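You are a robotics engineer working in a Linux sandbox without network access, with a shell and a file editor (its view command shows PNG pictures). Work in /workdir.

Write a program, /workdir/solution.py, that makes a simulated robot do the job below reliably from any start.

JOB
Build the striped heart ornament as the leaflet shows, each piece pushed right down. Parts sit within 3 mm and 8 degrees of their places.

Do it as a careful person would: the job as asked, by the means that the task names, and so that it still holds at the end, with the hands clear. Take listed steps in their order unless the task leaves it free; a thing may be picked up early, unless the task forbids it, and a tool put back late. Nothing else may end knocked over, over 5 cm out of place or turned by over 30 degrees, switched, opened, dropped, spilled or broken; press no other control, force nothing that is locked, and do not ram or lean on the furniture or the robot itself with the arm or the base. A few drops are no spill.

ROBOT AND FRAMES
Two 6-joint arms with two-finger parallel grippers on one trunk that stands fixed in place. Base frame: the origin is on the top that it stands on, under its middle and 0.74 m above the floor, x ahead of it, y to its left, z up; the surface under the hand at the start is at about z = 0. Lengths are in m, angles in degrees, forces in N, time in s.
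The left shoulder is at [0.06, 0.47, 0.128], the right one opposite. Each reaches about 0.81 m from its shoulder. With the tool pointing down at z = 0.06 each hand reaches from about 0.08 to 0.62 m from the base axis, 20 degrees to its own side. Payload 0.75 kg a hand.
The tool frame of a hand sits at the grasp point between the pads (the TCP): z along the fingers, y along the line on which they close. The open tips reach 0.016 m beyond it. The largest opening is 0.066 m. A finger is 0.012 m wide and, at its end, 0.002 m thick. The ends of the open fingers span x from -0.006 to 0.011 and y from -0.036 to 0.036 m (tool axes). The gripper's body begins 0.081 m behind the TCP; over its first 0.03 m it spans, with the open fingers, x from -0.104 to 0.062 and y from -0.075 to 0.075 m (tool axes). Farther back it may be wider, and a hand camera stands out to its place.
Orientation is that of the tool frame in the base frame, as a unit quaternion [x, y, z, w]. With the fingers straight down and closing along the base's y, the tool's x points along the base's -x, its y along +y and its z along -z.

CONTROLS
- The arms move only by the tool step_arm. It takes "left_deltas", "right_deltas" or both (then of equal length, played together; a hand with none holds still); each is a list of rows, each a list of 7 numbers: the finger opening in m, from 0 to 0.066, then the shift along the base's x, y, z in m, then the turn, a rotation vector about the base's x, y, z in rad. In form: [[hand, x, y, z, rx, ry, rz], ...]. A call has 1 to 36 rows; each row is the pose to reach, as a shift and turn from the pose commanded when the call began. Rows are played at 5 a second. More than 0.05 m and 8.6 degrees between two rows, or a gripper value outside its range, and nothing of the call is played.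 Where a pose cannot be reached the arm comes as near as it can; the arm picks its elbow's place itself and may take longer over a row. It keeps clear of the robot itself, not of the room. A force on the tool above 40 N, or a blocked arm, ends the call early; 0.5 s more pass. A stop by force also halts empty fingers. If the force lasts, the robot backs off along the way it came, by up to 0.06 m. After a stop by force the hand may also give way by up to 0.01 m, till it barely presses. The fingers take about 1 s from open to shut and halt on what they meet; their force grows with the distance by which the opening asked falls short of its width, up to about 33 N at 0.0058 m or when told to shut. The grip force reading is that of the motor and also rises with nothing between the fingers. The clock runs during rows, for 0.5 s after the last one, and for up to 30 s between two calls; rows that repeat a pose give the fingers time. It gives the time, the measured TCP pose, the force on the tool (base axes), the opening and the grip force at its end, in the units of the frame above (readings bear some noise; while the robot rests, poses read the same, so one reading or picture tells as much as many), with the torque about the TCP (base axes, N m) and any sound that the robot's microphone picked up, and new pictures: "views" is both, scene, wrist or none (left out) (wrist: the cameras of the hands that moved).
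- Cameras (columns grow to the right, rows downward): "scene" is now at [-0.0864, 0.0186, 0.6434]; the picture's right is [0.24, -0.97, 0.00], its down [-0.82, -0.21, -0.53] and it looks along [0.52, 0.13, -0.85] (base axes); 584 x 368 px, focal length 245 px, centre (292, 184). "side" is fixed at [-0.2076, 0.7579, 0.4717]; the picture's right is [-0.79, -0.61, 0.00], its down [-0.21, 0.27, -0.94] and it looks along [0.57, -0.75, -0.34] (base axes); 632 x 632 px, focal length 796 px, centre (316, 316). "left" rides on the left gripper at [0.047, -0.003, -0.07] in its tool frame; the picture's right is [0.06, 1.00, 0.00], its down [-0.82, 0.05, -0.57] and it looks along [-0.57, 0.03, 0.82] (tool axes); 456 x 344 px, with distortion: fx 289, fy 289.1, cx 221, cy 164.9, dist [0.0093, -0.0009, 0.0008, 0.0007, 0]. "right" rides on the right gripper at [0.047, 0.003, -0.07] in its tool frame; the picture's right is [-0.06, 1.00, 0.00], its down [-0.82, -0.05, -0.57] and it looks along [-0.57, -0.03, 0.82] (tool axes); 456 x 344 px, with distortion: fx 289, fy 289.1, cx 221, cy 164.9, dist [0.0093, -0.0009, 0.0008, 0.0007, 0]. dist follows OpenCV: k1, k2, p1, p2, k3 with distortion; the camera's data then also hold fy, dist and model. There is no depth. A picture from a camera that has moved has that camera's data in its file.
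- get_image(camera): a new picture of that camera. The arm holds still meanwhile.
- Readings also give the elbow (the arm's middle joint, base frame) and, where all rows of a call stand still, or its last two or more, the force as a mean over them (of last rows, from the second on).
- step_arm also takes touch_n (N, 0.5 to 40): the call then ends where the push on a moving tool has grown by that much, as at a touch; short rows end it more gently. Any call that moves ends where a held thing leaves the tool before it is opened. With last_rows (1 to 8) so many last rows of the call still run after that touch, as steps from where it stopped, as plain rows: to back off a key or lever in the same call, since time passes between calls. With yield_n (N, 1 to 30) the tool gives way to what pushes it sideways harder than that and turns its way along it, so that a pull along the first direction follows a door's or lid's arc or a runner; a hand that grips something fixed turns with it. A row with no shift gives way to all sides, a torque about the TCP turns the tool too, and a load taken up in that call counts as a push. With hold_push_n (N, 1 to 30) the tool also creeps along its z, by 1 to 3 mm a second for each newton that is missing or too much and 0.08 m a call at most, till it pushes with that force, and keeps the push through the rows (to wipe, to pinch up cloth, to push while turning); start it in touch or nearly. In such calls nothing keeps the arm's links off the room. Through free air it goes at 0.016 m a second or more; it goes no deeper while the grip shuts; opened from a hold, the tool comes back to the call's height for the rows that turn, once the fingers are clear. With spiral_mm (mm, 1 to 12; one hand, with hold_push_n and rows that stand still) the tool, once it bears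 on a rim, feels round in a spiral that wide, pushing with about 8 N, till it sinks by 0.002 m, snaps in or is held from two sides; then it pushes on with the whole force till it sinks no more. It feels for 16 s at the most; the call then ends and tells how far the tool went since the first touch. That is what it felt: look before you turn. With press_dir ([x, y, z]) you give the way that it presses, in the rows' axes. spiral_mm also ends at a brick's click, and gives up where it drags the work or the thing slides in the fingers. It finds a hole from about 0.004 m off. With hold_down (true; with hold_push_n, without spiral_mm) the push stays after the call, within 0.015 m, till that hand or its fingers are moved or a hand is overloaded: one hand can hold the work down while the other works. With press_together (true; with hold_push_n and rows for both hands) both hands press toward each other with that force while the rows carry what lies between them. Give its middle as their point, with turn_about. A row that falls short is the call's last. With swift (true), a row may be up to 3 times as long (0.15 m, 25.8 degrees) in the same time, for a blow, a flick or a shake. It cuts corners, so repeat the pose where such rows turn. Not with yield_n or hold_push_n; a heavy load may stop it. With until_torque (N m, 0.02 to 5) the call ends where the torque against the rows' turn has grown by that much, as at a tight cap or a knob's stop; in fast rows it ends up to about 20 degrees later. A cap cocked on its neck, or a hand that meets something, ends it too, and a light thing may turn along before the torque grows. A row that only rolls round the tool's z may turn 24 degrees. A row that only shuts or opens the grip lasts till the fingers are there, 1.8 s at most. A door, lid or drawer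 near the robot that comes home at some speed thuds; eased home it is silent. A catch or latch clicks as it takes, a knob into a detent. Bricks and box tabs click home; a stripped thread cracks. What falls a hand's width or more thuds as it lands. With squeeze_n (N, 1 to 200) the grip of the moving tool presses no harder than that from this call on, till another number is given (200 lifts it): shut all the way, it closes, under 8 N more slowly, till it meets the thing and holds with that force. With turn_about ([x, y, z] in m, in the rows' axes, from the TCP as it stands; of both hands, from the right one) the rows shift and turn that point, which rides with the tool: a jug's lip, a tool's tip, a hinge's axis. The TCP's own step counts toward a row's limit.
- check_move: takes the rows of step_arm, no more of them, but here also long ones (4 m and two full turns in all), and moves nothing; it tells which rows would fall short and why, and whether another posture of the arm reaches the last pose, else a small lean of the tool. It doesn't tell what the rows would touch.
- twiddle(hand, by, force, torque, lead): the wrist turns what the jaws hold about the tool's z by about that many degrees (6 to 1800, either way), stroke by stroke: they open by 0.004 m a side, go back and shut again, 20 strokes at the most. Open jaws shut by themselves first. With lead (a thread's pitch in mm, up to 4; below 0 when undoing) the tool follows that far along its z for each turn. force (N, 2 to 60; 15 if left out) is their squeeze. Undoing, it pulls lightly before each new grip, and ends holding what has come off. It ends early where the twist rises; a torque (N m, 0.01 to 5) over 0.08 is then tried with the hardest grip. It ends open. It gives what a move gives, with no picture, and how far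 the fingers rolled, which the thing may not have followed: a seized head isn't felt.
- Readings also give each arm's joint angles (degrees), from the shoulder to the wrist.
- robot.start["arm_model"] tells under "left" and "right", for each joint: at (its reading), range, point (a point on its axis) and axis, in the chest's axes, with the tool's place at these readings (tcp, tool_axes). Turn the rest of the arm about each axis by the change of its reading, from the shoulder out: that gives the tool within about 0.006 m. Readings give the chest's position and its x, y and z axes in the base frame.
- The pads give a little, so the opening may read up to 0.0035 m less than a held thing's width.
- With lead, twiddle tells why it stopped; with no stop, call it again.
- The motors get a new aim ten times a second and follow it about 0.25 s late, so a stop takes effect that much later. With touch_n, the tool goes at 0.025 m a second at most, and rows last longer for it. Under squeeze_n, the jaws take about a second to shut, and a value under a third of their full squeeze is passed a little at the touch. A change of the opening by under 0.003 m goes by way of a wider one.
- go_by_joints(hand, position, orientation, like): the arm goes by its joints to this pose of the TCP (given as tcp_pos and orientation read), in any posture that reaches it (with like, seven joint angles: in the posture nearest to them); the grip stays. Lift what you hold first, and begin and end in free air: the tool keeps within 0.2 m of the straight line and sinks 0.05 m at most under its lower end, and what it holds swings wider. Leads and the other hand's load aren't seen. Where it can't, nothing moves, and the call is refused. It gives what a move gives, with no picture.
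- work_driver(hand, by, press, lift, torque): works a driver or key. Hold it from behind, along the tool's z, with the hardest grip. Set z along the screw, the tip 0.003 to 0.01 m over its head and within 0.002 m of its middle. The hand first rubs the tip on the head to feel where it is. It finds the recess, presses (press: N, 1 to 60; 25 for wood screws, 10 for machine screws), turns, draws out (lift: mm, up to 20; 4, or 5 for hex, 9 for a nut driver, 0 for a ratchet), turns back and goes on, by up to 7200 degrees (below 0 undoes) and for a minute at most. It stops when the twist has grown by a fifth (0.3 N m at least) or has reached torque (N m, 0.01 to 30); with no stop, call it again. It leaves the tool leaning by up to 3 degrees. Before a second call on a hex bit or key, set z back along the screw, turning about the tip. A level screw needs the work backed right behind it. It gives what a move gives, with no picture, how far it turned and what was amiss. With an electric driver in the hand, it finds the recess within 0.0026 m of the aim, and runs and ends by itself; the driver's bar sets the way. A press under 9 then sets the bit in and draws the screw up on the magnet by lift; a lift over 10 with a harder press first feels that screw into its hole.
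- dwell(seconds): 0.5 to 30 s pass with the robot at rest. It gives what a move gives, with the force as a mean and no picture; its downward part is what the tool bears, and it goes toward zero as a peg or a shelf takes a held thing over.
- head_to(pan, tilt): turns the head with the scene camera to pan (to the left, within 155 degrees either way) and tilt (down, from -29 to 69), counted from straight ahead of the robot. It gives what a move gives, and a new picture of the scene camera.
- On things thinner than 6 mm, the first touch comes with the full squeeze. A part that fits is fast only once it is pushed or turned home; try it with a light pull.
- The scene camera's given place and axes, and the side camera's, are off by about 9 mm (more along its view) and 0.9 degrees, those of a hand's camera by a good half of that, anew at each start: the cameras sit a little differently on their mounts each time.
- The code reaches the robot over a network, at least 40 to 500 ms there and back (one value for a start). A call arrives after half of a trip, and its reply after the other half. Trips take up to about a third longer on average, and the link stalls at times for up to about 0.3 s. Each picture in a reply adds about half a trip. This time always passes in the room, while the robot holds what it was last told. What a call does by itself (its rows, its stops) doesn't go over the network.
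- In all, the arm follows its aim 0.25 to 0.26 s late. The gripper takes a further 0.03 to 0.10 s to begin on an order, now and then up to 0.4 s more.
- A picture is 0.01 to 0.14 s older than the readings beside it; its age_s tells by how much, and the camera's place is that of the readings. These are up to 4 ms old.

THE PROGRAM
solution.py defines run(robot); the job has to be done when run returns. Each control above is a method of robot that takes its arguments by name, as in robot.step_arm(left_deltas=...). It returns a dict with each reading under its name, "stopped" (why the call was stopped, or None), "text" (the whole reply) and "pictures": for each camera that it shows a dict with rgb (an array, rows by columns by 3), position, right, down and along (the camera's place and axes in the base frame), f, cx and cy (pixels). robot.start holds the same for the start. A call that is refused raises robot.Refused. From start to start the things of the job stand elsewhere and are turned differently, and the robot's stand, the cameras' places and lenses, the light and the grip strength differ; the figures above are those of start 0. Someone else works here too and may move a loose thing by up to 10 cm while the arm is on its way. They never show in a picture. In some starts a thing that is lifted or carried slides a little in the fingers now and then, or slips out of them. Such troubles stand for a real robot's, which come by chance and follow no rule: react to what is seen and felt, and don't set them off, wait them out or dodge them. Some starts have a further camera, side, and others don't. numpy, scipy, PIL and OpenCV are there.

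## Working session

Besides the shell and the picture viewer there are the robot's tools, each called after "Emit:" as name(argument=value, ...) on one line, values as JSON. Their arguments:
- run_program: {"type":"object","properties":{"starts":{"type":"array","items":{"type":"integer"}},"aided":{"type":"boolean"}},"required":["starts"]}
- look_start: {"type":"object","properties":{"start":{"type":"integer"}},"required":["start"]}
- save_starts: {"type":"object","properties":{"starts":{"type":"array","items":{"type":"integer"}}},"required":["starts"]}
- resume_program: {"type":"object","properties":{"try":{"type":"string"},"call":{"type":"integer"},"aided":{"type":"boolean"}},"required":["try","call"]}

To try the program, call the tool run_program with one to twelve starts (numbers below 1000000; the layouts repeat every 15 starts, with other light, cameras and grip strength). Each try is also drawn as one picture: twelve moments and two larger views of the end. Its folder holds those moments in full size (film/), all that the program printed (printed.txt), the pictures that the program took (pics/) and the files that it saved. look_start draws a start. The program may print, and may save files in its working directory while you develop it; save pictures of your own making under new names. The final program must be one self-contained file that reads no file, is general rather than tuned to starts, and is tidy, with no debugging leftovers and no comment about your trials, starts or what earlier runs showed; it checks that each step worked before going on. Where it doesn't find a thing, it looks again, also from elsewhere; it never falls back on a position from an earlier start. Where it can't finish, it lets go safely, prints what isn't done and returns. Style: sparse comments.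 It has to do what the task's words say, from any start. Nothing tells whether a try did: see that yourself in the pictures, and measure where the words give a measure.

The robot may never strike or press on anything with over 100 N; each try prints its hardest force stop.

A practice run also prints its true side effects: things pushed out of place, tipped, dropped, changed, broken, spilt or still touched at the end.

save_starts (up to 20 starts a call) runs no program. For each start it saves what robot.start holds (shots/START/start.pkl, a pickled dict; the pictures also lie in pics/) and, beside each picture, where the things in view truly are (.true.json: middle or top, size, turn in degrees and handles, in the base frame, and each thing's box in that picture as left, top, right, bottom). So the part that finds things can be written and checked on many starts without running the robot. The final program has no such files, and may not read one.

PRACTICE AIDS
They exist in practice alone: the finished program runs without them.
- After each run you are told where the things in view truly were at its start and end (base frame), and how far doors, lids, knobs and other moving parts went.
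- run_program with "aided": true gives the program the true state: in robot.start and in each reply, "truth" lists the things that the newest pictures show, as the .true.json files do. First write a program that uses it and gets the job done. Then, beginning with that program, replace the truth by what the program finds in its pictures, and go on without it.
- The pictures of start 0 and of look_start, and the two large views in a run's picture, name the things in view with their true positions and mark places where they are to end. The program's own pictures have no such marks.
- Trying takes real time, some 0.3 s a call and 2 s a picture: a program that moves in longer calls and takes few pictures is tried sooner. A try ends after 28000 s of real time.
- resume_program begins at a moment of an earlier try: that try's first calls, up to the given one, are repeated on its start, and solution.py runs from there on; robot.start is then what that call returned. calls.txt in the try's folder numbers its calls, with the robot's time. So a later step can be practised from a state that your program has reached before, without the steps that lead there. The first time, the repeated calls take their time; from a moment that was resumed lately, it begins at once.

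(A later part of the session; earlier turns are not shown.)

```bash
cd /workdir; ls; ls runs | tail -12; wc -l src/*; tail -5 /tmp/mon.txt; cat runs/017_start69/log.txt | head -300
```

```text
dev
exp
mont.py
pics
runs
shots
solution.py
src
start0
v
016_start43
016_start45
016_start48
016_start53
017_start31
017_start43
017_start53
017_start62
017_start64
017_start66
017_start69
017_start71
  284 src/a_geometry.py
  102 src/b_kinematics.py
  245 src/c_vision.py
  350 src/d_world.py
   99 src/e_room.py
  103 src/f_arms.py
  202 src/g_pieces.py
  263 src/h_scout.py
  350 src/i_job.py
 1998 total
03:18:17 1464 0.34 12
03:19:17 1029 0.20 8
03:20:17 786 0.20 6
03:21:17 556 0.30 4
03:22:17 538 0.18 3
3 == tour t=78
22 recal ba5182:96/94 pu1052:96/93 bl999:98/97 wh1198:95/90 te1768:95/92 pi3013:88/85 r11217:96/93 r21773:97/94
22    choose sp -> 1647:85/77 sp[142.6   3.8  24.9] lean[ 1.2 -0.7] yaw-89.1 T[142   4  26] t0 y58
22    identify sp -> 0.812 sp[142.6   3.8  24.9] lean[ 1.2 -0.7] yaw-89.1 T[142   4  26] t0 y58
22    choose do -> 1388:80/71 do[-55.  144.9  90.8] lean[ 0.3 -0.1] yaw-89.2 T[-55 145  90] t0 y0
22    identify do -> 0.757 do[-55.  144.9  90.8] lean[ 0.3 -0.1] yaw-89.2 T[-55 145  90] t0 y0
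22 recal ba5194:96/94 do1145:87/81 sp1624:85/76 pu1052:96/93 bl999:98/97 wh1198:96/91 te1716:98/95 pi3013:88/85 r11217:96/93 r21770:96/94
22 == review do t=346
24 == grasp do left 50/[-2.  0.  0.] 0.032 t=367
25   see l do178:94/94 | do[-55.3 145.3  91.3] lean[-0.5  0.3] yaw-89.2 T[-55 145  90] t0 y0
26   see l do176:91/88 | do[-55.3 144.7  91. ] lean[-0.2  0.4] yaw-89.6 T[-55 145  90] t0 y0
27   see l do159:100/100 | do[-55.4 144.9  91.5] lean[0.  0.3] yaw-89.8 T[-55 145  90] t0 y0
28   see l do103:86/76 | do[-55.4 144.9  91.5] lean[0.1 0.3] yaw-89.8 T[-55 145  90] t0 y0
31     mv do[-56.5 146.6 117. ] lean[ 1.5 -1.1] yaw-89.8 T[-56 147 116] t0 y0 F [ 0.  0. -6.] w 0.0108
32     mv do[-53.3 141.5 198.1] lean[ 0.4 -0.3] yaw-89.3 T[-53 141 197] t1 y1 F [-0. -1. -5.] w 0.0108
32   see l do66:91/89 | do[-51.8 140.8 198.1] lean[-2.8  1.9] yaw-89.5 T[-53 141 197] t1 y1
32 == insert do t=386
33     mv do[-32.6  32.7 161.5] lean[-1.1 -2.6] yaw-0.5 T[-34  32 161] t1 y-90 F [ 7. -7. -1.] w 0.0108
34   see ls do159:99/98 sp162:60/37 te16:19/7 | do[-33.1  31.7 161.3] lean[ 0.1 -0.9] yaw-0.3 T[-34  32 161] t1 y-90
35     mv do[ -5.5   2.2 158.3] lean[-0.2  0.2] yaw-0.2 T[ -6   2 158] t0 y-90 F [-6.  5. -1.] w 0.0108
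35   see l do68:100/100 | do[ -5.7   2.2 157.8] lean[-0.2  0.1] yaw-0.2 T[ -6   2 158] t0 y-90
35 == enter do t=396
36     mv do[ -1.2  -0.3 145.3] lean[0.  0.1] yaw-0.2 T[ -2   0 145] t0 y-90 F [-4.  5.  1.] w 0.0108
36   see l do68:100/100 | do[ -1.3  -0.4 145.3] lean[0.1 0.1] yaw-0.1 T[ -2   0 145] t0 y-90
37     mv do[  4.2  -1.  140.2] lean[-0.7  0.4] yaw0.3 T[  4  -1 140] t1 y-90 F [ 2. -1.  4.] w 0.0108
37   see l do68:100/100 | do[  3.9  -0.9 140.4] lean[-0.6  0.4] yaw0.2 T[  4  -1 140] t1 y-90
38     mv do[  1.8  -0.3 130.9] lean[0.4 0. ] yaw0.2 T[  1   0 131] t0 y-90 F [ 1. -1.  1.] w 0.0108
38   see l do68:100/100 | do[  1.8  -0.2 130.9] lean[0.4 0. ] yaw0.2 T[  1   0 131] t0 y-90
39     mv do[  1.1  -0.6 127.8] lean[1.  0.1] yaw0.4 T[  1  -1 128] t1 y-89 F [ 2. -1.  4.] w 0.0108
39   see l do68:100/100 | do[  1.1  -0.5 127.9] lean[1.1 0.1] yaw0.4 T[  1  -1 128] t1 y-89
40     mv do[  1.    0.  125.8] lean[ 1.  -0.1] yaw0.3 T[  1   0 125] t1 y-90 F [1. 0. 3.] w 0.0108
40   see l do68:100/100 | do[  0.9  -0.1 125.7] lean[ 1.1 -0. ] yaw0.4 T[  1   0 125] t1 y-90
41     mv do[  0.9   0.  125.2] lean[ 1.2 -0.1] yaw0.4 T[  1   0 125] t1 y-90 F [0. 0. 2.] w 0.0108
41   see l do67:100/100 | do[  0.8  -0.1 125.1] lean[ 1.2 -0.1] yaw0.4 T[  1   0 125] t1 y-90
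42     mv do[  0.7  -0.1 123.5] lean[ 1.2 -0.2] yaw0.3 T[  1   0 123] t1 y-90 F [-1.  2.  2.] w 0.0108
42   see l do67:100/100 | do[  0.8   0.  123.5] lean[ 1.2 -0.2] yaw0.3 T[  1   0 123] t1 y-90
43     mv do[  3.1   0.4 122.9] lean[ 0.5 -0.3] yaw0.7 T[  3   0 123] t0 y-89 F [ 2. -1.  3.] w 0.0108
43   see l do66:100/100 | do[  3.1   0.3 123.1] lean[ 0.5 -0.2] yaw0.7 T[  3   0 123] t0 y-89
44     mv do[  2.5  -0.3 123.4] lean[0.7 0.1] yaw0.7 T[  2   0 123] t1 y-89 F [ 1. -2.  2.] w 0.0108
44   see l do66:100/100 | do[  2.3  -0.2 123.2] lean[0.8 0.1] yaw0.8 T[  2   0 123] t1 y-89
45     mv do[  2.1  -0.5 121.5] lean[0.9 0.2] yaw0.7 T[  2  -1 121] t1 y-89 F [ 0. -0.  3.] w 0.0108
46     mv do[  2.   -0.8 120.4] lean[1.  0.4] yaw0.7 T[  2  -1 120] t1 y-89 F [0. 1. 6.] w 0.0108
47     mv do[  2.6  -1.5 120.5] lean[1.  0.7] yaw0.9 T[  3  -1 120] t1 y-89 F [2. 1. 8.] w 0.0108
48     mv do[  2.5  -1.8 120.7] lean[1.  1.1] yaw0.9 T[  3  -2 120] t1 y-89 F [ 0.  2. 10.] w 0.0108
49     mv do[  0.9  -0.3 117.6] lean[1.1 0. ] yaw0.6 T[  1   0 117] t1 y-89 F [-1. -2. -0.] w 0.0108
49   see l do67:100/100 | do[  0.9  -0.2 117.5] lean[ 1.1 -0. ] yaw0.6 T[  1   0 117] t1 y-89
49    press do 0.115 0.007 -> True do[  0.9  -0.2 117.5] lean[ 1.1 -0. ] yaw0.6 T[  1   0 117] t1 y-89
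49    enter do -> False do[  0.9  -0.2 117.5] lean[ 1.1 -0. ] yaw0.6 T[  1   0 117] t1 y-89
49 == withdraw do t=428
50     mv do[  1.6   2.  148. ] lean[ 2.4 -1. ] yaw1.0 T[  1   1 148] t3 y-88 F [ 0. -1. -7.] w 0.0108
52   see ls do164:100/100 sp81:59/33 | do[  1.9   1.3 148.3] lean[1.5 2.2] yaw1.3 T[  2   1 148] t3 y-88
53     mv do[  1.1  -0.1 156.5] lean[ 0.  -0.1] yaw-0.1 T[  1   0 156] t0 y-90 F [ 0. -0. -7.] w 0.0108
53   see l do72:100/100 | do[  0.9  -0.3 156.3] lean[-0.1 -0.2] yaw-0.1 T[  1   0 156] t0 y-90
53 == enter do t=435
54     mv do[  0.5  -2.2 157.2] lean[-0.7  1.1] yaw-0.4 T[  0  -2 157] t1 y-90 F [ 4. -3.  3.] w 0.0108
54   see l do72:100/100 | do[  0.3  -2.3 157.1] lean[-0.7  1.1] yaw-0.4 T[  0  -2 157] t1 y-90
55     mv do[ -0.5   0.5 139.4] lean[-0.3  0.5] yaw0.2 T[ -1   1 140] t1 y-90 F [1. 0. 5.] w 0.0108
55   see l do72:100/100 sp18:67/66 | do[ -0.5   0.6 139.7] lean[-0.2  0.5] yaw0.2 T[ -1   1 140] t1 y-90
56     mv do[ -0.7   0.6 130.6] lean[-0.2  0.5] yaw0.2 T[ -1   1 130] t1 y-90 F [ 1. -1.  4.] w 0.0108
56   see l do72:100/100 | do[ -0.7   0.8 130.6] lean[-0.2  0.6] yaw0.2 T[ -1   1 130] t1 y-90
57     mv do[ -0.3   1.2 126.9] lean[-0.3  0.2] yaw0.1 T[  0   1 127] t0 y-90 F [ 0. -0.  3.] w 0.0108
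57   see l do72:100/100 sp13:69/60 | do[ -0.2   1.3 126.8] lean[-0.3  0.1] yaw0.1 T[  0   1 127] t0 y-90
58     mv do[ -0.6   0.4 125.8] lean[-0.4  0.6] yaw-0.1 T[ -1   0 126] t1 y-90 F [ 2. -2.  3.] w 0.0108
58   see l do72:100/100 | do[ -0.6   0.4 125.7] lean[-0.4  0.6] yaw-0.1 T[ -1   0 126] t1 y-90
59     mv do[ -0.6   0.2 123.1] lean[-0.5  0.6] yaw-0.2 T[ -1   0 123] t1 y-90 F [ 1. -1.  3.] w 0.0108
60     mv do[ -0.6   0.6 121.1] lean[-0.4  0.7] yaw-0.0 T[ -1   1 121] t1 y-90 F [ 1. -1.  4.] w 0.0108
61     mv do[ -0.5   0.5 119.8] lean[-0.5  0.8] yaw-0.0 T[ -1   0 120] t1 y-90 F [ 1. -0.  5.] w 0.0108
62     mv do[  0.2  -0.1 119.5] lean[-0.5  1.1] yaw0.2 T[  0   0 119] t0 y-90 F [0. 2. 9.] w 0.0108
63     mv do[  0.1  -0.2 113.7] lean[-0.6  0.8] yaw-0.0 T[  0   0 114] t0 y-90 F [ 2. -1.  3.] w 0.0108
63    press do 0.115 0.007 -> False do[  0.1  -0.2 113.7] lean[-0.6  0.8] yaw-0.0 T[  0   0 114] t0 y-90
64   see l do66:50/35 | do[ -0.   -0.4 113.7] lean[-0.5  0.8] yaw0.0 T[  0   0 114] t0 y-90
64    enter do -> True do[ -0.   -0.4 113.7] lean[-0.5  0.8] yaw0.0 T[  0   0 114] t0 y-90
64 == slide_home do t=458
65     mv do[ -0.4  -0.4 103.9] lean[-0.2  0.2] yaw0.1 T[  0   0 104] t0 y-90 F [-1. -1.  3.] w 0.0108
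66     mv do[ -0.4  -0.5 101.1] lean[-0.2  0.1] yaw-0.1 T[  0   0 101] t0 y-90 F [ 1. -2.  4.] w 0.0108
67     mv do[-0.1 -0.4 99.8] lean[-0.   0.2] yaw-0.0 T[ 0  0 99] t0 y-90 F [ 0. -0.  6.] w 0.0108
68     mv do[ 0.9 -1.  99.7] lean[0.1 0.6] yaw0.1 T[ 1 -1 99] t1 y-90 F [-1.  3. 11.] w 0.0108
69     mv do[ 1.5 -1.9 99.5] lean[0.1 0.9] yaw0.3 T[ 1 -2 99] t2 y-90 F [ 0.  2. 13.] w 0.0108
70     mv do[ 0.3 -1.3 99.6] lean[0.1 0.6] yaw0.3 T[ 0 -1 99] t1 y-90 F [ 1. -1.  5.] w 0.0108
70   see l do58:98/97 | do[ 0.5 -1.1 99.4] lean[ 0.3 -1.1] yaw0.2 T[ 0 -1 99] t1 y-90
70    press do 0.087 -> True do[ 0.5 -1.1 99.4] lean[ 0.3 -1.1] yaw0.2 T[ 0 -1 99] t1 y-90
70    slide_home do -> True do[ 0.5 -1.1 99.4] lean[ 0.3 -1.1] yaw0.2 T[ 0 -1 99] t1 y-90
70 == release do t=473
70 == let_go do 0.032 t=473
74   see ls do307:94/86 sp109:61/38 | do[-0.  -0.3 99.5] lean[-0.  -0.3] yaw0.7 T[  0   0 100] t0 y-90 sp[142.7   3.9  25.9] lean[ 0.1 -0. ] yaw-87.5 T[142   4  26] t0 y58
74 == review sp t=480
76 == grasp sp left 25/[-4.  0. 12.] 0.052 t=485
77   see l sp144:97/95 | do[-0.  -0.3 99.5] lean[-0.  -0.3] yaw0.7 T[  0   0 100] t0 y-90 sp[143.    4.   25.5] lean[-1.6 -0. ] yaw-87.8 T[142   4  26] t0 y58
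78   see l sp144:96/93 | do[-0.  -0.3 99.5] lean[-0.  -0.3] yaw0.7 T[  0   0 100] t0 y-90 sp[142.9   3.9  25.8] lean[-1.6  0. ] yaw-87.8 T[142   4  26] t0 y58
79   see l ba42:60/56 sp117:95/91 | do[-0.  -0.3 99.5] lean[-0.  -0.3] yaw0.7 T[  0   0 100] t0 y-90 sp[142.9   3.9  26.1] lean[-1.5  0.1] yaw-87.8 T[142   4  26] t0 y58
80   see l sp112:94/90 | do[-0.  -0.3 99.5] lean[-0.  -0.3] yaw0.7 T[  0   0 100] t0 y-90 sp[142.9   3.8  26.2] lean[-1.3  0.1] yaw-88.0 T[142   4  26] t0 y58
81   see l sp114:94/90 | do[-0.  -0.3 99.5] lean[-0.  -0.3] yaw0.7 T[  0   0 100] t0 y-90 sp[142.8   3.8  26.2] lean[-1.2  0.2] yaw-88.1 T[142   4  26] t0 y58
82   see l sp112:95/92 | do[-0.  -0.3 99.5] lean[-0.  -0.3] yaw0.7 T[  0   0 100] t0 y-90 sp[142.8   3.8  26.2] lean[-1.2  0.2] yaw-88.1 T[142   4  26] t0 y58
85     mv sp[140.8   5.8  46. ] lean[ 0.4 -0.8] yaw1.7 T[140   7  46] t2 y65 F [ 0. -1. -7.] w 0.0288
86     mv sp[146.9   1.3 134.1] lean[-1.3  0.4] yaw1.7 T[146   3 134] t0 y65 F [ 1. -0. -6.] w 0.0288
86   see l sp92:97/96 | sp[147.    3.2 134. ] lean[-0.2  0.4] yaw1.5 T[146   3 134] t0 y65
86 == set_down sp 0.052 t=522
87     mv sp[141.   18.5 140.8] lean[-0.3  0.3] yaw-0.2 T[140  19 141] t0 y63 F [ 14. -11.   2.] w 0.0288
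87   see l sp91:97/94 | sp[141.1  18.6 140.8] lean[-0.3  0.3] yaw-0.2 T[140  19 141] t0 y63
88     mv sp[140.2  21.8  71.1] lean[-1.3  0.9] yaw-0.4 T[140  22  71] t2 y63 F [ 1. -2.  4.] w 0.0288
88   see l ba73:45/41 sp91:98/96 | sp[140.4  21.7  71.2] lean[-1.3  1. ] yaw-0.3 T[140  22  71] t2 y63
89     mv sp[140.   20.   35.4] lean[0.  0.3] yaw-0.6 T[140  20  35] t0 y63 F [ 1. -1.  2.] w 0.0288
89   see l sp92:91/86 | sp[139.7  19.9  35.9] lean[0.1 0.4] yaw-0.5 T[140  20  35] t0 y63
90     mv sp[140.3  19.8  33.8] lean[-0.1  0.5] yaw-0.2 T[140  20  33] t0 y63 F [ 2. -1.  4.] w 0.0288
91     mv sp[140.7  20.   29.4] lean[0.1 0.3] yaw-0.0 T[141  20  29] t0 y63 F [1. 0. 4.] w 0.0288
92     mv sp[140.3  20.2  27.1] lean[0.  0.4] yaw-0.2 T[140  20  26] t0 y63 F [ 2. -3.  4.] w 0.0288
93     mv sp[140.6  19.6  26.8] lean[-0.   0.6] yaw-0.0 T[141  20  26] t0 y63 F [0. 1. 7.] w 0.0288
94     mv sp[141.3  19.   26.8] lean[-0.1  0.9] yaw0.1 T[141  19  26] t0 y63 F [ 2. -1. 10.] w 0.0288
95     mv sp[141.3  18.9  26.7] lean[-0.1  0.9] yaw0.1 T[141  19  26] t0 y63 F [-1.  1.  3.] w 0.0288
95   see l sp85:93/85 | sp[141.3  18.7  26.8] lean[-0.2  0.4] yaw-0.0 T[141  19  26] t0 y63
95    press sp 0.014 0.003 -> True sp[141.3  18.7  26.8] lean[-0.2  0.4] yaw-0.0 T[141  19  26] t0 y63
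95 == let_go sp 0.052 t=555
97   see l sp146:96/93 | do[-0.  -0.3 99.5] lean[-0.  -0.3] yaw0.7 T[  0   0 100] t0 y-90 sp[141.   19.8  25.9] lean[-1.2  0.1] yaw0.1 T[140  20  26] t0 y63
97 == review sp t=560
99 == grasp sp left 25/[-4.  0. 12.] 0.052 t=566
100   see l sp106:97/95 | do[-0.  -0.3 99.5] lean[-0.  -0.3] yaw0.7 T[  0   0 100] t0 y-90 sp[140.8  20.   25.5] lean[-0.4 -0. ] yaw0.1 T[140  20  26] t0 y63
101   see l sp146:97/95 | do[-0.  -0.3 99.5] lean[-0.  -0.3] yaw0.7 T[  0   0 100] t0 y-90 sp[140.7  19.9  25.7] lean[-0.2  0. ] yaw0.2 T[140  20  26] t0 y63
102   see l ba43:56/54 sp111:95/92 | do[-0.  -0.3 99.5] lean[-0.  -0.3] yaw0.7 T[  0   0 100] t0 y-90 sp[140.7  19.9  26.2] lean[-0.1  0.1] yaw0.2 T[140  20  26] t0 y63
103   see l sp116:94/90 | do[-0.  -0.3 99.5] lean[-0.  -0.3] yaw0.7 T[  0   0 100] t0 y-90 sp[140.6  19.9  26.5] lean[-0.   0.1] yaw0.2 T[140  20  26] t0 y63
106     mv sp[136.8  23.1  41.6] lean[ 1.9 -1.1] yaw0.3 T[136  24  43] t2 y68 F [ 1. -1. -5.] w 0.0285
107     mv sp[144.   16.6 133.7] lean[0.1 0.5] yaw0.5 T[143  18 135] t1 y68 F [ 0. -2. -5.] w 0.0285
107   see l sp118:98/97 | sp[144.   18.4 134.9] lean[-0.1  0.8] yaw0.2 T[143  18 135] t1 y68
107 == set_down sp 0.052 t=596
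108     mv sp[143.3  19.4 138.6] lean[-0.3  0.6] yaw-0.1 T[142  20 139] t1 y67 F [ 15. -10.   2.] w 0.0285
108   see l sp119:99/99 | sp[143.1  19.4 138.5] lean[-0.3  0.6] yaw-0.1 T[142  20 139] t1 y67
109     mv sp[139.1  21.5  71.9] lean[-1.4  1. ] yaw-0.3 T[139  21  72] t2 y67 F [ 2. -1.  4.] w 0.0285
109   see l ba80:64/62 sp117:100/100 | sp[139.5  21.5  72. ] lean[-1.4  1.1] yaw-0.3 T[139  21  72] t2 y67
110     mv sp[139.2  20.3  35.2] lean[ 0.  -0.1] yaw-0.6 T[139  20  35] t0 y67 F [ 2. -1.  3.] w 0.0285
110   see l sp118:96/95 | sp[138.9  19.7  35.8] lean[-0.  0.] yaw-0.8 T[139  20  35] t0 y67
111     mv sp[138.6  19.7  33. ] lean[-0.  0.] yaw-0.8 T[139  20  32] t0 y67 F [0. 0. 2.] w 0.0285
112     mv sp[138.4  19.6  30.4] lean[-0.1  0.1] yaw-0.8 T[139  20  29] t0 y67 F [ 2. -1.  4.] w 0.0285
113     mv sp[138.3  19.4  26.9] lean[-0.   0.1] yaw-0.8 T[138  20  26] t0 y67 F [ 2. -1.  5.] w 0.0285
114     mv sp[138.5  19.1  26.9] lean[-0.1  0.3] yaw-0.7 T[139  20  26] t0 y67 F [1. 1. 8.] w 0.0285
115     mv sp[138.9  18.6  26.7] lean[-0.1  0.5] yaw-0.6 T[139  19  26] t0 y67 F [-0.  2. 10.] w 0.0285
116     mv sp[138.9  18.5  26.6] lean[-0.1  0.5] yaw-0.6 T[139  19  26] t0 y67 F [ 2. -2.  4.] w 0.0285
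116   see l sp118:95/88 | sp[139.   18.7  26.7] lean[-0.1  0.1] yaw-0.6 T[139  19  26] t0 y67
116    press sp 0.014 0.003 -> True sp[139.   18.7  26.7] lean[-0.1  0.1] yaw-0.6 T[139  19  26] t0 y67
116 == let_go sp 0.052 t=626
118   see l sp146:97/94 | do[-0.  -0.3 99.5] lean[-0.  -0.3] yaw0.7 T[  0   0 100] t0 y-90 sp[139.7  19.2  25.5] lean[-0.9 -0.1] yaw-0.8 T[139  19  26] t0 y67
118 == review sp t=630
120 == grasp sp left 25/[-4.  0. 12.] 0.052 t=636
121   see l sp105:98/97 | do[ 0.  -0.3 99.5] lean[-0.  -0.3] yaw0.5 T[  0   0 100] t0 y-90 sp[139.9  19.2  25.2] lean[-1.7  0.2] yaw-0.8 T[139  19  26] t0 y67
122   see l sp149:98/96 | do[ 0.  -0.3 99.5] lean[-0.  -0.3] yaw0.5 T[  0   0 100] t0 y-90 sp[139.7  19.2  25.3] lean[-1.   0.3] yaw-1.0 T[139  19  26] t0 y67
123   see l ba41:41/31 sp144:96/92 | do[ 0.  -0.3 99.5] lean[-0.  -0.3] yaw0.5 T[  0   0 100] t0 y-90 sp[139.7  19.1  25.8] lean[-0.9  0.3] yaw-1.0 T[139  19  26] t0 y67
124   see l ba25:56/54 sp112:95/91 | do[ 0.  -0.3 99.5] lean[-0.  -0.3] yaw0.5 T[  0   0 100] t0 y-90 sp[139.7  19.1  26.2] lean[-0.8  0.3] yaw-1.1 T[139  19  26] t0 y67
127     mv sp[136.   23.7  40.5] lean[ 1.1 -1.3] yaw-1.0 T[135  22  41] t2 y67 F [ 0. -1. -6.] w 0.0288
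128     mv sp[144.4  18.8 133.7] lean[-1.1 -0. ] yaw-0.3 T[143  18 135] t1 y68 F [ 1. -2. -6.] w 0.0288
128   see l sp86:99/98 | sp[144.3  17.7 134.9] lean[-0.5 -0.1] yaw-0.5 T[143  18 135] t1 y68
128 == set_down sp 0.052 t=665
129     mv sp[141.6  18.4 138. ] lean[-0.5  0.4] yaw-0.6 T[141  18 138] t1 y67 F [ 13. -12.   3.] w 0.0288
< truncated lines 190-195 >
...v sp[138.8  21.7  32.2] lean[-0.  -0.1] yaw-0.4 T[139  22  32] t0 y68 F [ 1. -2.  4.] w 0.0288
133     mv sp[139.3  21.5  29.6] lean[-0.  -0.1] yaw-0.4 T[139  22  29] t0 y68 F [ 2. -2.  4.] w 0.0288
134     mv sp[139.5  21.1  27. ] lean[-0.  -0.1] yaw-0.4 T[139  22  26] t0 y68 F [ 2. -2.  4.] w 0.0288
135     mv sp[139.8  20.6  26.7] lean[-0.   0.2] yaw-0.3 T[140  21  26] t0 y68 F [ 1. -1.  8.] w 0.0288
136     mv sp[140.1  20.1  26.7] lean[-0.1  0.4] yaw-0.2 T[140  21  26] t0 y68 F [ 1.  0. 10.] w 0.0288
137     mv sp[140.1  20.   26.7] lean[-0.   0.5] yaw-0.2 T[140  21  26] t0 y68 F [-0. -0.  4.] w 0.0288
137   see l sp86:92/83 | sp[140.3  20.1  26.8] lean[-0.1  0.2] yaw-0.2 T[140  21  26] t0 y68
137    press sp 0.014 0.003 -> True sp[140.3  20.1  26.8] lean[-0.1  0.2] yaw-0.2 T[140  21  26] t0 y68
137 == let_go sp 0.052 t=695
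139   see l sp144:99/98 | do[ 0.  -0.3 99.5] lean[-0.  -0.3] yaw0.4 T[  0   0 100] t0 y-90 sp[141.3  20.7  25.7] lean[-2.1 -0. ] yaw-0.4 T[140  21  26] t0 y68
139 == review sp t=701
141 == grasp sp left 25/[-4.  0. 12.] 0.052 t=707
142   see l sp142:99/99 | do[ 0.  -0.3 99.5] lean[-0.  -0.3] yaw0.4 T[  0   0 100] t0 y-90 sp[141.5  20.7  25.6] lean[-3.   0.3] yaw-0.5 T[140  21  26] t0 y68
143   see l sp147:97/96 | do[ 0.  -0.3 99.5] lean[-0.  -0.3] yaw0.4 T[  0   0 100] t0 y-90 sp[141.4  20.6  25.8] lean[-2.8  0.2] yaw-0.6 T[140  21  26] t0 y68
144   see l ba38:66/65 sp117:94/92 | do[ 0.  -0.3 99.5] lean[-0.  -0.3] yaw0.4 T[  0   0 100] t0 y-90 sp[141.4  20.6  26.2] lean[-2.9  0.2] yaw-0.5 T[140  21  26] t0 y68
145   see l sp112:93/91 | do[ 0.  -0.3 99.5] lean[ 0.  -0.3] yaw0.4 T[  0   0 100] t0 y-90 sp[141.4  20.6  26.3] lean[-2.8  0.2] yaw-0.6 T[140  21  26] t0 y68
148     mv sp[138.   23.7  40.9] lean[-1.  -0.8] yaw-0.4 T[137  23  43] t1 y67 F [ 0. -0. -6.] w 0.0288
149     mv sp[143.9  17.6 133.4] lean[-2.4  0.4] yaw-0.6 T[143  18 136] t0 y67 F [ 6. -5. -3.] w 0.0288
149   see l sp86:98/95 | sp[143.3  17.3 135.7] lean[-0.3  0.3] yaw-0.7 T[143  18 136] t0 y67
149 == set_down sp 0.052 t=743
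150     mv sp[142.6  18.1 138.4] lean[-0.6  0.6] yaw-0.4 T[142  18 138] t1 y67 F [ 14. -11.   2.] w 0.0288
150   see l sp86:98/95 | sp[142.5  18.2 138.1] lean[-0.5  0.5] yaw-0.4 T[142  18 138] t1 y67
151     mv sp[138.1  22.1  71.5] lean[-1.3  1. ] yaw-0.5 T[138  22  71] t2 y67 F [ 2. -2.  5.] w 0.0288
151   see l sp86:100/100 | sp[137.8  22.1  71.9] lean[-1.4  1. ] yaw-0.7 T[138  22  71] t2 y67
152     mv sp[139.1  21.7  33.7] lean[ 0.5 -0.4] yaw-0.0 T[139  22  33] t0 y68 F [-0. -0.  2.] w 0.0288
152   see l sp86:92/84 | sp[139.1  21.9  33.5] lean[ 0.5 -0.3] yaw-0.0 T[139  22  33] t0 y68
153     mv sp[139.3  21.8  29.7] lean[ 0.7 -0.5] yaw-0.0 T[140  22  29] t1 y68 F [-3.  3.  2.] w 0.0288
154     mv sp[140.9  21.1  28.5] lean[ 0.4 -0.2] yaw0.2 T[141  21  28] t0 y68 F [ 1. -2.  4.] w 0.0288
155     mv sp[140.7  20.9  26.2] lean[ 0.3 -0.1] yaw0.1 T[141  21  26] t0 y68 F [ 0. -0.  6.] w 0.0288
156     mv sp[141.4  20.   26.3] lean[0.2 0.2] yaw0.2 T[142  20  26] t0 y68 F [ 1. -1.  8.] w 0.0288
157     mv sp[141.4  20.   26.3] lean[0.2 0.3] yaw0.2 T[142  20  26] t0 y68 F [-2.  1.  4.] w 0.0288
157   see l sp86:93/85 | sp[141.6  19.6  26.5] lean[0.  0.2] yaw0.0 T[142  20  26] t0 y68
157    press sp 0.014 0.003 -> True sp[141.6  19.6  26.5] lean[0.  0.2] yaw0.0 T[142  20  26] t0 y68
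157 == let_go sp 0.052 t=779
159   see l sp144:96/95 | do[ 0.  -0.3 99.5] lean[ 0.  -0.3] yaw0.4 T[  0   0 100] t0 y-90 sp[143.   19.9  25.7] lean[-2.8 -0.2] yaw-0.0 T[142  20  26] t0 y68
159 == review sp t=785
161 == grasp sp left 25/[-4.  0. 12.] 0.052 t=791
162   see l sp115:100/100 | do[ 0.  -0.3 99.5] lean[ 0.  -0.3] yaw0.4 T[  0   0 100] t0 y-90 sp[142.4  19.7  25.6] lean[-0.2  0.3] yaw-0.0 T[142  20  26] t0 y68
163   see l sp148:99/97 | do[ 0.  -0.3 99.5] lean[ 0.  -0.3] yaw0.4 T[  0   0 100] t0 y-90 sp[142.4  19.8  25.7] lean[-0.1  0.1] yaw-0.2 T[142  20  26] t0 y68
164   see l ba48:50/45 sp144:98/95 | do[ 0.  -0.3 99.5] lean[ 0.  -0.3] yaw0.4 T[  0   0 100] t0 y-90 sp[142.3  19.8  26.1] lean[0.  0.1] yaw-0.3 T[142  20  26] t0 y68
165   see l sp116:97/93 | do[ 0.  -0.3 99.5] lean[ 0.  -0.3] yaw0.4 T[  0   0 100] t0 y-90 sp[142.2  19.8  26.3] lean[0.1 0.1] yaw-0.4 T[142  20  26] t0 y68
168     mv sp[139.6  22.2  44.3] lean[ 1.6 -1. ] yaw-30.5 T[139  22  45] t2 y68 F [-2.  1. -5.] w 0.0303
169     mv sp[145.2  17.2 140.4] lean[-0.3  0.6] yaw-30.1 T[144  18 141] t0 y69 F [-8.  5. -5.] w 0.0303
169   see l sp87:100/100 | sp[145.3  17.8 141. ] lean[-0.   0.3] yaw-30.3 T[144  18 141] t0 y69
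169 == set_down sp 0.052 t=826
170     mv sp[141.3  21.  130.4] lean[0.3 0.1] yaw-30.3 T[141  21 130] t0 y69 F [ 19. -14.   3.] w 0.0303
170   see l sp88:100/100 | sp[141.4  20.9 130.4] lean[0.3 0.1] yaw-30.3 T[141  21 130] t0 y69
171     mv sp[140.6  23.7  62.9] lean[-0.6  0.1] yaw-30.1 T[141  23  63] t1 y69 F [10. -7.  2.] w 0.0303
171   see l ba56:70/66 sp87:100/100 | sp[140.5  23.6  62.8] lean[-0.7  0.3] yaw-30.5 T[141  23  63] t1 y69
172     mv sp[142.7  21.3  45.3] lean[-1.   0.5] yaw-30.3 T[143  21  45] t1 y69 F [ 2. -2.  3.] w 0.0303
172   see l sp88:100/100 | sp[142.7  21.4  45.9] lean[-0.9  0.5] yaw-30.1 T[143  21  45] t1 y69
173     mv sp[142.4  21.6  41.7] lean[-0.8  0.4] yaw-30.2 T[142  22  41] t1 y69 F [-0. -0.  2.] w 0.0303
174     mv sp[142.4  21.8  39.1] lean[-0.8  0.4] yaw-30.1 T[142  22  38] t1 y69 F [ 3. -1.  3.] w 0.0303
175     mv sp[142.4  20.9  36. ] lean[-0.9  0.5] yaw-30.2 T[142  21  35] t1 y69 F [ 4. -2.  3.] w 0.0303
176     mv sp[142.3  21.1  33. ] lean[-0.9  0.4] yaw-30.1 T[142  21  32] t1 y69 F [ 1. -0.  4.] w 0.0303
177     mv sp[142.5  20.6  29.6] lean[-0.9  0.4] yaw-30.2 T[143  21  29] t1 y69 F [ 2. -2.  3.] w 0.0303
178     mv sp[141.5  21.3  26.7] lean[-0.7  0.4] yaw-30.2 T[142  21  26] t1 y69 F [-5.  4.  4.] w 0.0303
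179     mv sp[141.9  20.6  26.7] lean[-0.7  0.7] yaw-30.1 T[142  21  26] t1 y70 F [ 4. -1.  8.] w 0.0303
180     mv sp[141.9  20.5  26.7] lean[-0.7  0.8] yaw-30.1 T[142  20  26] t1 y70 F [-2.  1.  5.] w 0.0303
180   see l sp88:97/92 | sp[142.3  20.   26.9] lean[-0.9  0.5] yaw-29.9 T[142  20  26] t1 y70
180    press sp 0.014 0.003 -> True sp[142.3  20.   26.9] lean[-0.9  0.5] yaw-29.9 T[142  20  26] t1 y70
180 == let_go sp 0.052 t=865
182   see l sp143:98/96 | do[ 0.  -0.3 99.5] lean[ 0.  -0.2] yaw0.4 T[  0   0 100] t0 y-90 sp[142.9  20.3  25.9] lean[-0.5  0.7] yaw-30.1 T[142  20  26] t0 y70
182 == review sp t=870
184 == grasp sp left 25/[-4.  0. 12.] 0.052 t=876
185   see l sp114:96/94 | do[ 0.  -0.3 99.5] lean[ 0.  -0.2] yaw0.4 T[  0   0 100] t0 y-90 sp[143.   20.2  25.6] lean[-0.6  1.3] yaw-30.1 T[142  20  26] t0 y70
186   see l sp149:97/95 | do[ 0.  -0.3 99.5] lean[ 0.  -0.2] yaw0.4 T[  0   0 100] t0 y-90 sp[142.8  20.3  25.8] lean[-0.2  0.7] yaw-29.9 T[142  20  26] t0 y70
187   see l sp112:95/91 | do[ 0.  -0.3 99.5] lean[ 0.  -0.2] yaw0.4 T[  0   0 100] t0 y-90 sp[142.8  20.3  26.3] lean[-0.2  0.5] yaw-29.9 T[142  20  26] t0 y70
188   see l sp112:94/90 | do[ 0.  -0.3 99.5] lean[ 0.  -0.2] yaw0.4 T[  0   0 100] t0 y-90 sp[142.7  20.3  26.6] lean[-0.   0.4] yaw-29.9 T[142  20  26] t0 y70
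191     mv sp[139.3  24.2  41.9] lean[ 1.7 -1.1] yaw0.2 T[139  23  44] t2 y69 F [ 1.  0. -6.] w 0.0288
192     mv sp[146.2  15.9 130.9] lean[0.1 0.2] yaw-0.2 T[145  17 133] t0 y69 F [ 1. -0. -5.] w 0.0288
192   see l sp86:100/100 | sp[146.2  16.4 133.1] lean[ 0.4 -0.3] yaw-0.4 T[145  17 133] t0 y69
192 == set_down sp 0.052 t=914
193     mv sp[143.   20.1 139.6] lean[-0.3  0.1] yaw-0.0 T[143  20 140] t1 y69 F [ 15. -11.   3.] w 0.0288
193   see l sp86:99/98 | sp[143.3  19.7 139.6] lean[-0.4  0.2] yaw0.0 T[143  20 140] t1 y69
194     mv sp[139.8  22.   71.9] lean[-1.6  1.2] yaw-0.2 T[139  22  72] t2 y69 F [ 2. -1.  4.] w 0.0288
194   see l ba75:31/30 sp86:100/100 | sp[139.9  22.2  71.8] lean[-1.5  1.2] yaw-0.1 T[139  22  72] t2 y69
195     mv sp[136.9  22.4  30.9] lean[ 0.8 -0.5] yaw-1.0 T[137  22  31] t1 y68 F [-8.  6.  1.] w 0.0288
195   see l sp85:92/83 | sp[136.7  22.2  31.3] lean[ 0.8 -0.4] yaw-1.1 T[137  22  31] t1 y68
196     mv sp[136.9  22.3  28.7] lean[ 0.9 -0.5] yaw-1.0 T[137  22  28] t1 y68 F [-6.  5.  3.] w 0.0288
197     mv sp[138.3  21.   28.6] lean[ 0.5 -0.1] yaw-1.0 T[138  21  28] t0 y68 F [1. 0. 3.] w 0.0288
198     mv sp[138.8  20.6  26.8] lean[0.4 0.1] yaw-0.9 T[139  21  26] t0 y68 F [ 2. -2.  5.] w 0.0288
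199     mv sp[138.8  20.6  26.8] lean[0.4 0.1] yaw-0.9 T[139  21  26] t0 y68 F [-1. -0.  2.] w 0.0288
199   see l sp85:93/85 | sp[138.7  20.2  26.9] lean[0.3 0.2] yaw-1.1 T[139  21  26] t0 y68
199    press sp 0.014 0.003 -> True sp[138.7  20.2  26.9] lean[0.3 0.2] yaw-1.1 T[139  21  26] t0 y68
199 == let_go sp 0.052 t=946
201   see l sp144:97/94 | do[ 0.  -0.3 99.5] lean[ 0.  -0.2] yaw0.3 T[  0   0 100] t0 y-90 sp[139.4  20.7  25.4] lean[-0.9 -0. ] yaw-1.1 T[139  21  26] t0 y68
201 == review sp t=952
203 == grasp sp left 25/[-4.  0. 12.] 0.052 t=958
204   see l sp141:99/97 | do[ 0.  -0.3 99.5] lean[ 0.  -0.2] yaw0.5 T[  0   0 100] t0 y-90 sp[139.7  20.5  25.4] lean[-1.8  0.9] yaw-1.1 T[139  21  26] t0 y68
205   see l sp149:97/95 | do[ 0.  -0.3 99.5] lean[ 0.  -0.2] yaw0.5 T[  0   0 100] t0 y-90 sp[139.6  20.5  25.7] lean[-1.7  0.7] yaw-1.1 T[139  21  26] t0 y68
206   see l sp144:94/92 | do[ 0.  -0.3 99.5] lean[ 0.  -0.2] yaw0.5 T[  0   0 100] t0 y-90 sp[139.5  20.4  26.2] lean[-1.6  0.7] yaw-1.2 T[139  21  26] t0 y68
207   see l sp113:93/90 | do[ 0.1 -0.3 99.5] lean[ 0.  -0.2] yaw0.5 T[  0   0 100] t0 y-90 sp[139.5  20.4  26.4] lean[-1.6  0.7] yaw-1.3 T[139  21  26] t0 y68
210     mv sp[135.8  24.   41.7] lean[ 0.3 -0.4] yaw-1.0 T[135  24  44] t2 y67 F [ 1. -1. -6.] w 0.0288
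211     mv sp[142.8  19.  131.3] lean[-1.5  0.9] yaw-1.2 T[142  20 134] t0 y67 F [ 3. -2. -5.] w 0.0288
211   see l sp86:98/95 | sp[142.4  19.7 134.1] lean[-0.1 -0. ] yaw-1.3 T[142  20 134] t0 y67
211 == set_down sp 0.052 t=994
212     mv sp[143.1  19.9 139.1] lean[-0.3  0.3] yaw-0.4 T[142  20 139] t1 y68 F [ 14. -11.   3.] w 0.0288
212   see l sp86:98/95 | sp[143.1  19.8 139.2] lean[-0.2  0.3] yaw-0.4 T[142  20 139] t1 y68
213     mv sp[139.9  22.5  70.5] lean[-1.2  1.1] yaw-0.0 T[140  22  70] t2 y68 F [ 2. -1.  4.] w 0.0288
213   see l sp86:100/100 | sp[139.9  22.6  70.9] lean[-1.3  1.1] yaw-0.1 T[140  22  70] t2 y68
214     mv sp[141.6  21.9  36.1] lean[-0.4  0.1] yaw-0.1 T[142  22  35] t1 y68 F [ 2. -1.  4.] w 0.0288
214   see l sp86:95/94 | sp[141.6  22.1  36.3] lean[-0.3  0.3] yaw0.1 T[142  22  35] t1 y68
215     mv sp[142.2  21.7  33.3] lean[-0.4  0.3] yaw0.1 T[142  21  32] t1 y68 F [ 3. -1.  3.] w 0.0288
216     mv sp[141.3  22.1  30.2] lean[-0.3  0.3] yaw0.0 T[141  22  29] t1 y68 F [ 2. -2.  4.] w 0.0288
217     mv sp[141.   22.5  27.1] lean[-0.3  0.3] yaw-0.0 T[141  22  26] t1 y68 F [ 2. -1.  5.] w 0.0288
218     mv sp[141.2  21.3  26.8] lean[-0.2  0.5] yaw0.0 T[141  21  26] t0 y68 F [-8.  6.  5.] w 0.0288
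219     mv sp[141.3  21.3  26.8] lean[-0.2  0.5] yaw0.0 T[141  21  26] t0 y68 F [-7.  7.  8.] w 0.0288
220     mv sp[140.5  22.   26.8] lean[0.1 0.4] yaw-0.1 T[140  22  26] t0 y68 F [-7.  5.  2.] w 0.0288
220   see l sp87:92/83 | sp[140.1  21.3  26.9] lean[-0.1 -0. ] yaw-0.4 T[140  22  26] t0 y68
220    press sp 0.014 0.003 -> True sp[140.1  21.3  26.9] lean[-0.1 -0. ] yaw-0.4 T[140  22  26] t0 y68
220 == let_go sp 0.052 t=1028
222   see l sp146:97/94 | do[ 0.  -0.3 99.5] lean[ 0.  -0.2] yaw0.5 T[  0   0 100] t0 y-90 sp[140.9  21.8  25.8] lean[-1.1  0.3] yaw-0.6 T[140  22  26] t0 y68
222 == review sp t=1033
224 == grasp sp left 25/[-4.  0. 12.] 0.052 t=1040
225   see l do16:88/87 sp145:97/94 | do[ 0.  -0.3 99.5] lean[ 0.  -0.2] yaw0.5 T[  0   0 100] t0 y-90 sp[141.1  22.   25.2] lean[-1.3  0.1] yaw-0.4 T[140  22  26] t0 y68
226   see l sp144:95/93 | do[ 0.  -0.3 99.5] lean[ 0.  -0.2] yaw0.5 T[  0   0 100] t0 y-90 sp[141.2  22.   25.4] lean[-1.5  0.1] yaw-0.5 T[140  22  26] t0 y68
227   see l sp112:93/89 | do[ 0.  -0.3 99.5] lean[ 0.  -0.2] yaw0.5 T[  0   0 100] t0 y-90 sp[141.1  22.   25.6] lean[-1.2  0. ] yaw-0.5 T[140  22  26] t0 y68
228   see l sp113:93/88 | do[ 0.  -0.3 99.5] lean[ 0.  -0.2] yaw0.5 T[  0   0 100] t0 y-90 sp[141.1  22.1  25.6] lean[-1.  -0.1] yaw-0.6 T[140  22  26] t0 y68
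229   see l sp113:93/88 | do[ 0.  -0.3 99.5] lean[ 0.  -0.2] yaw0.5 T[  0   0 100] t0 y-90 sp[141.1  22.1  25.6] lean[-0.9 -0.1] yaw-0.7 T[140  22  26] t0 y68
230   see l sp144:95/91 | do[ 0.  -0.3 99.5] lean[ 0.  -0.2] yaw0.5 T[  0   0 100] t0 y-90 sp[141.   22.1  25.6] lean[-0.8 -0.1] yaw-0.6 T[140  22  26] t0 y68
233     mv sp[139.7  24.2  47.3] lean[-0.  -1.8] yaw-60.5 T[140  24  48] t2 y67 F [-1. -0. -5.] w 0.0303
234     mv sp[142.9  18.5 141. ] lean[-0.9  0.5] yaw-60.6 T[141  18 141] t1 y67 F [-6.  9. -5.] w 0.0303
234   see l sp89:100/100 | sp[142.4  18.4 141.1] lean[-0.   0.6] yaw-60.5 T[141  18 141] t1 y67
234 == set_down sp 0.052 t=1076
235     mv sp[100.6  60.8 134.5] lean[0.9 0.6] yaw89.9 T[100  61 134] t1 y37 F [  9. -12.   2.] w 0.0303
235   see l sp91:99/98 | sp[100.6  60.8 134.3] lean[0.8 0.5] yaw-90.0 T[100  61 134] t1 y37
236     mv sp[103.7  62.6  69.7] lean[-0.7  1. ] yaw89.9 T[103  62  69] t1 y37 F [ 1. -2.  3.] w 0.0303
236   see l ba107:69/57 sp91:100/100 | sp[103.5  62.2  69.4] lean[-0.7  1. ] yaw89.8 T[103  62  69] t1 y37
237     mv sp[100.7  62.9  33.7] lean[0.2 0.1] yaw89.7 T[100  63  33] t0 y37 F [-1.  1.  2.] w 0.0303
237   see l sp94:89/85 | sp[100.7  63.   32.9] lean[-0.1 -0. ] yaw89.6 T[100  63  33] t0 y37
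238     mv sp[100.7  63.2  31.4] lean[-0.2 -0.1] yaw89.8 T[100  63  32] t0 y37 F [ 2. -2.  4.] w 0.0303
239     mv sp[100.3  63.2  28.3] lean[-0.2 -0.1] yaw89.8 T[100  63  29] t0 y37 F [ 1. -2.  4.] w 0.0303
240     mv sp[100.5  62.2  26. ] lean[-0.3 -0. ] yaw89.6 T[100  62  26] t0 y37 F [-0. -1.  6.] w 0.0303
241     mv sp[101.4  61.6  25.9] lean[-0.7  0.1] yaw89.4 T[101  61  26] t0 y37 F [ 0. -1. 11.] w 0.0303
242     mv sp[102.   61.5  25.8] lean[-0.8  0.2] yaw89.3 T[101  61  26] t0 y37 F [-2.  1. 11.] w 0.0303
243     mv sp[101.9  61.4  25.8] lean[-0.9  0.1] yaw89.3 T[101  61  26] t0 y36 F [-2.  4.  6.] w 0.0303
243   see l sp91:93/90 | sp[101.6  61.5  25.6] lean[-0.4 -0. ] yaw89.2 T[101  61  26] t0 y36
243    press sp 0.014 0.003 -> True sp[101.6  61.5  25.6] lean[-0.4 -0. ] yaw89.2 T[101  61  26] t0 y36
243 == let_go sp 0.052 t=1106
245   see l do46:80/80 sp148:97/96 | do[ 0.  -0.3 99.5] lean[ 0.  -0.2] yaw0.3 T[  0   0 100] t0 y-90 sp[102.3  60.9  25.4] lean[-2.8  0.9] yaw89.4 T[101  61  26] t0 y36
245 == review sp t=1110
247 == grasp sp left 25/[-4.  0. 12.] 0.052 t=1116
248   see l do45:78/77 sp142:98/97 | do[-0.  -0.2 99.5] lean[ 0.  -0.2] yaw0.3 T[  0   0 100] t0 y-90 sp[102.6  61.   25.7] lean[-4.1  0.5] yaw89.4 T[101  61  26] t0 y36
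249   see l sp150:95/93 | do[-0.  -0.2 99.5] lean[ 0.  -0.2] yaw0.4 T[  0   0 100] t0 y-90 sp[102.4  61.   25.8] lean[-3.8  0.5] yaw89.4 T[101  61  26] t0 y36
```

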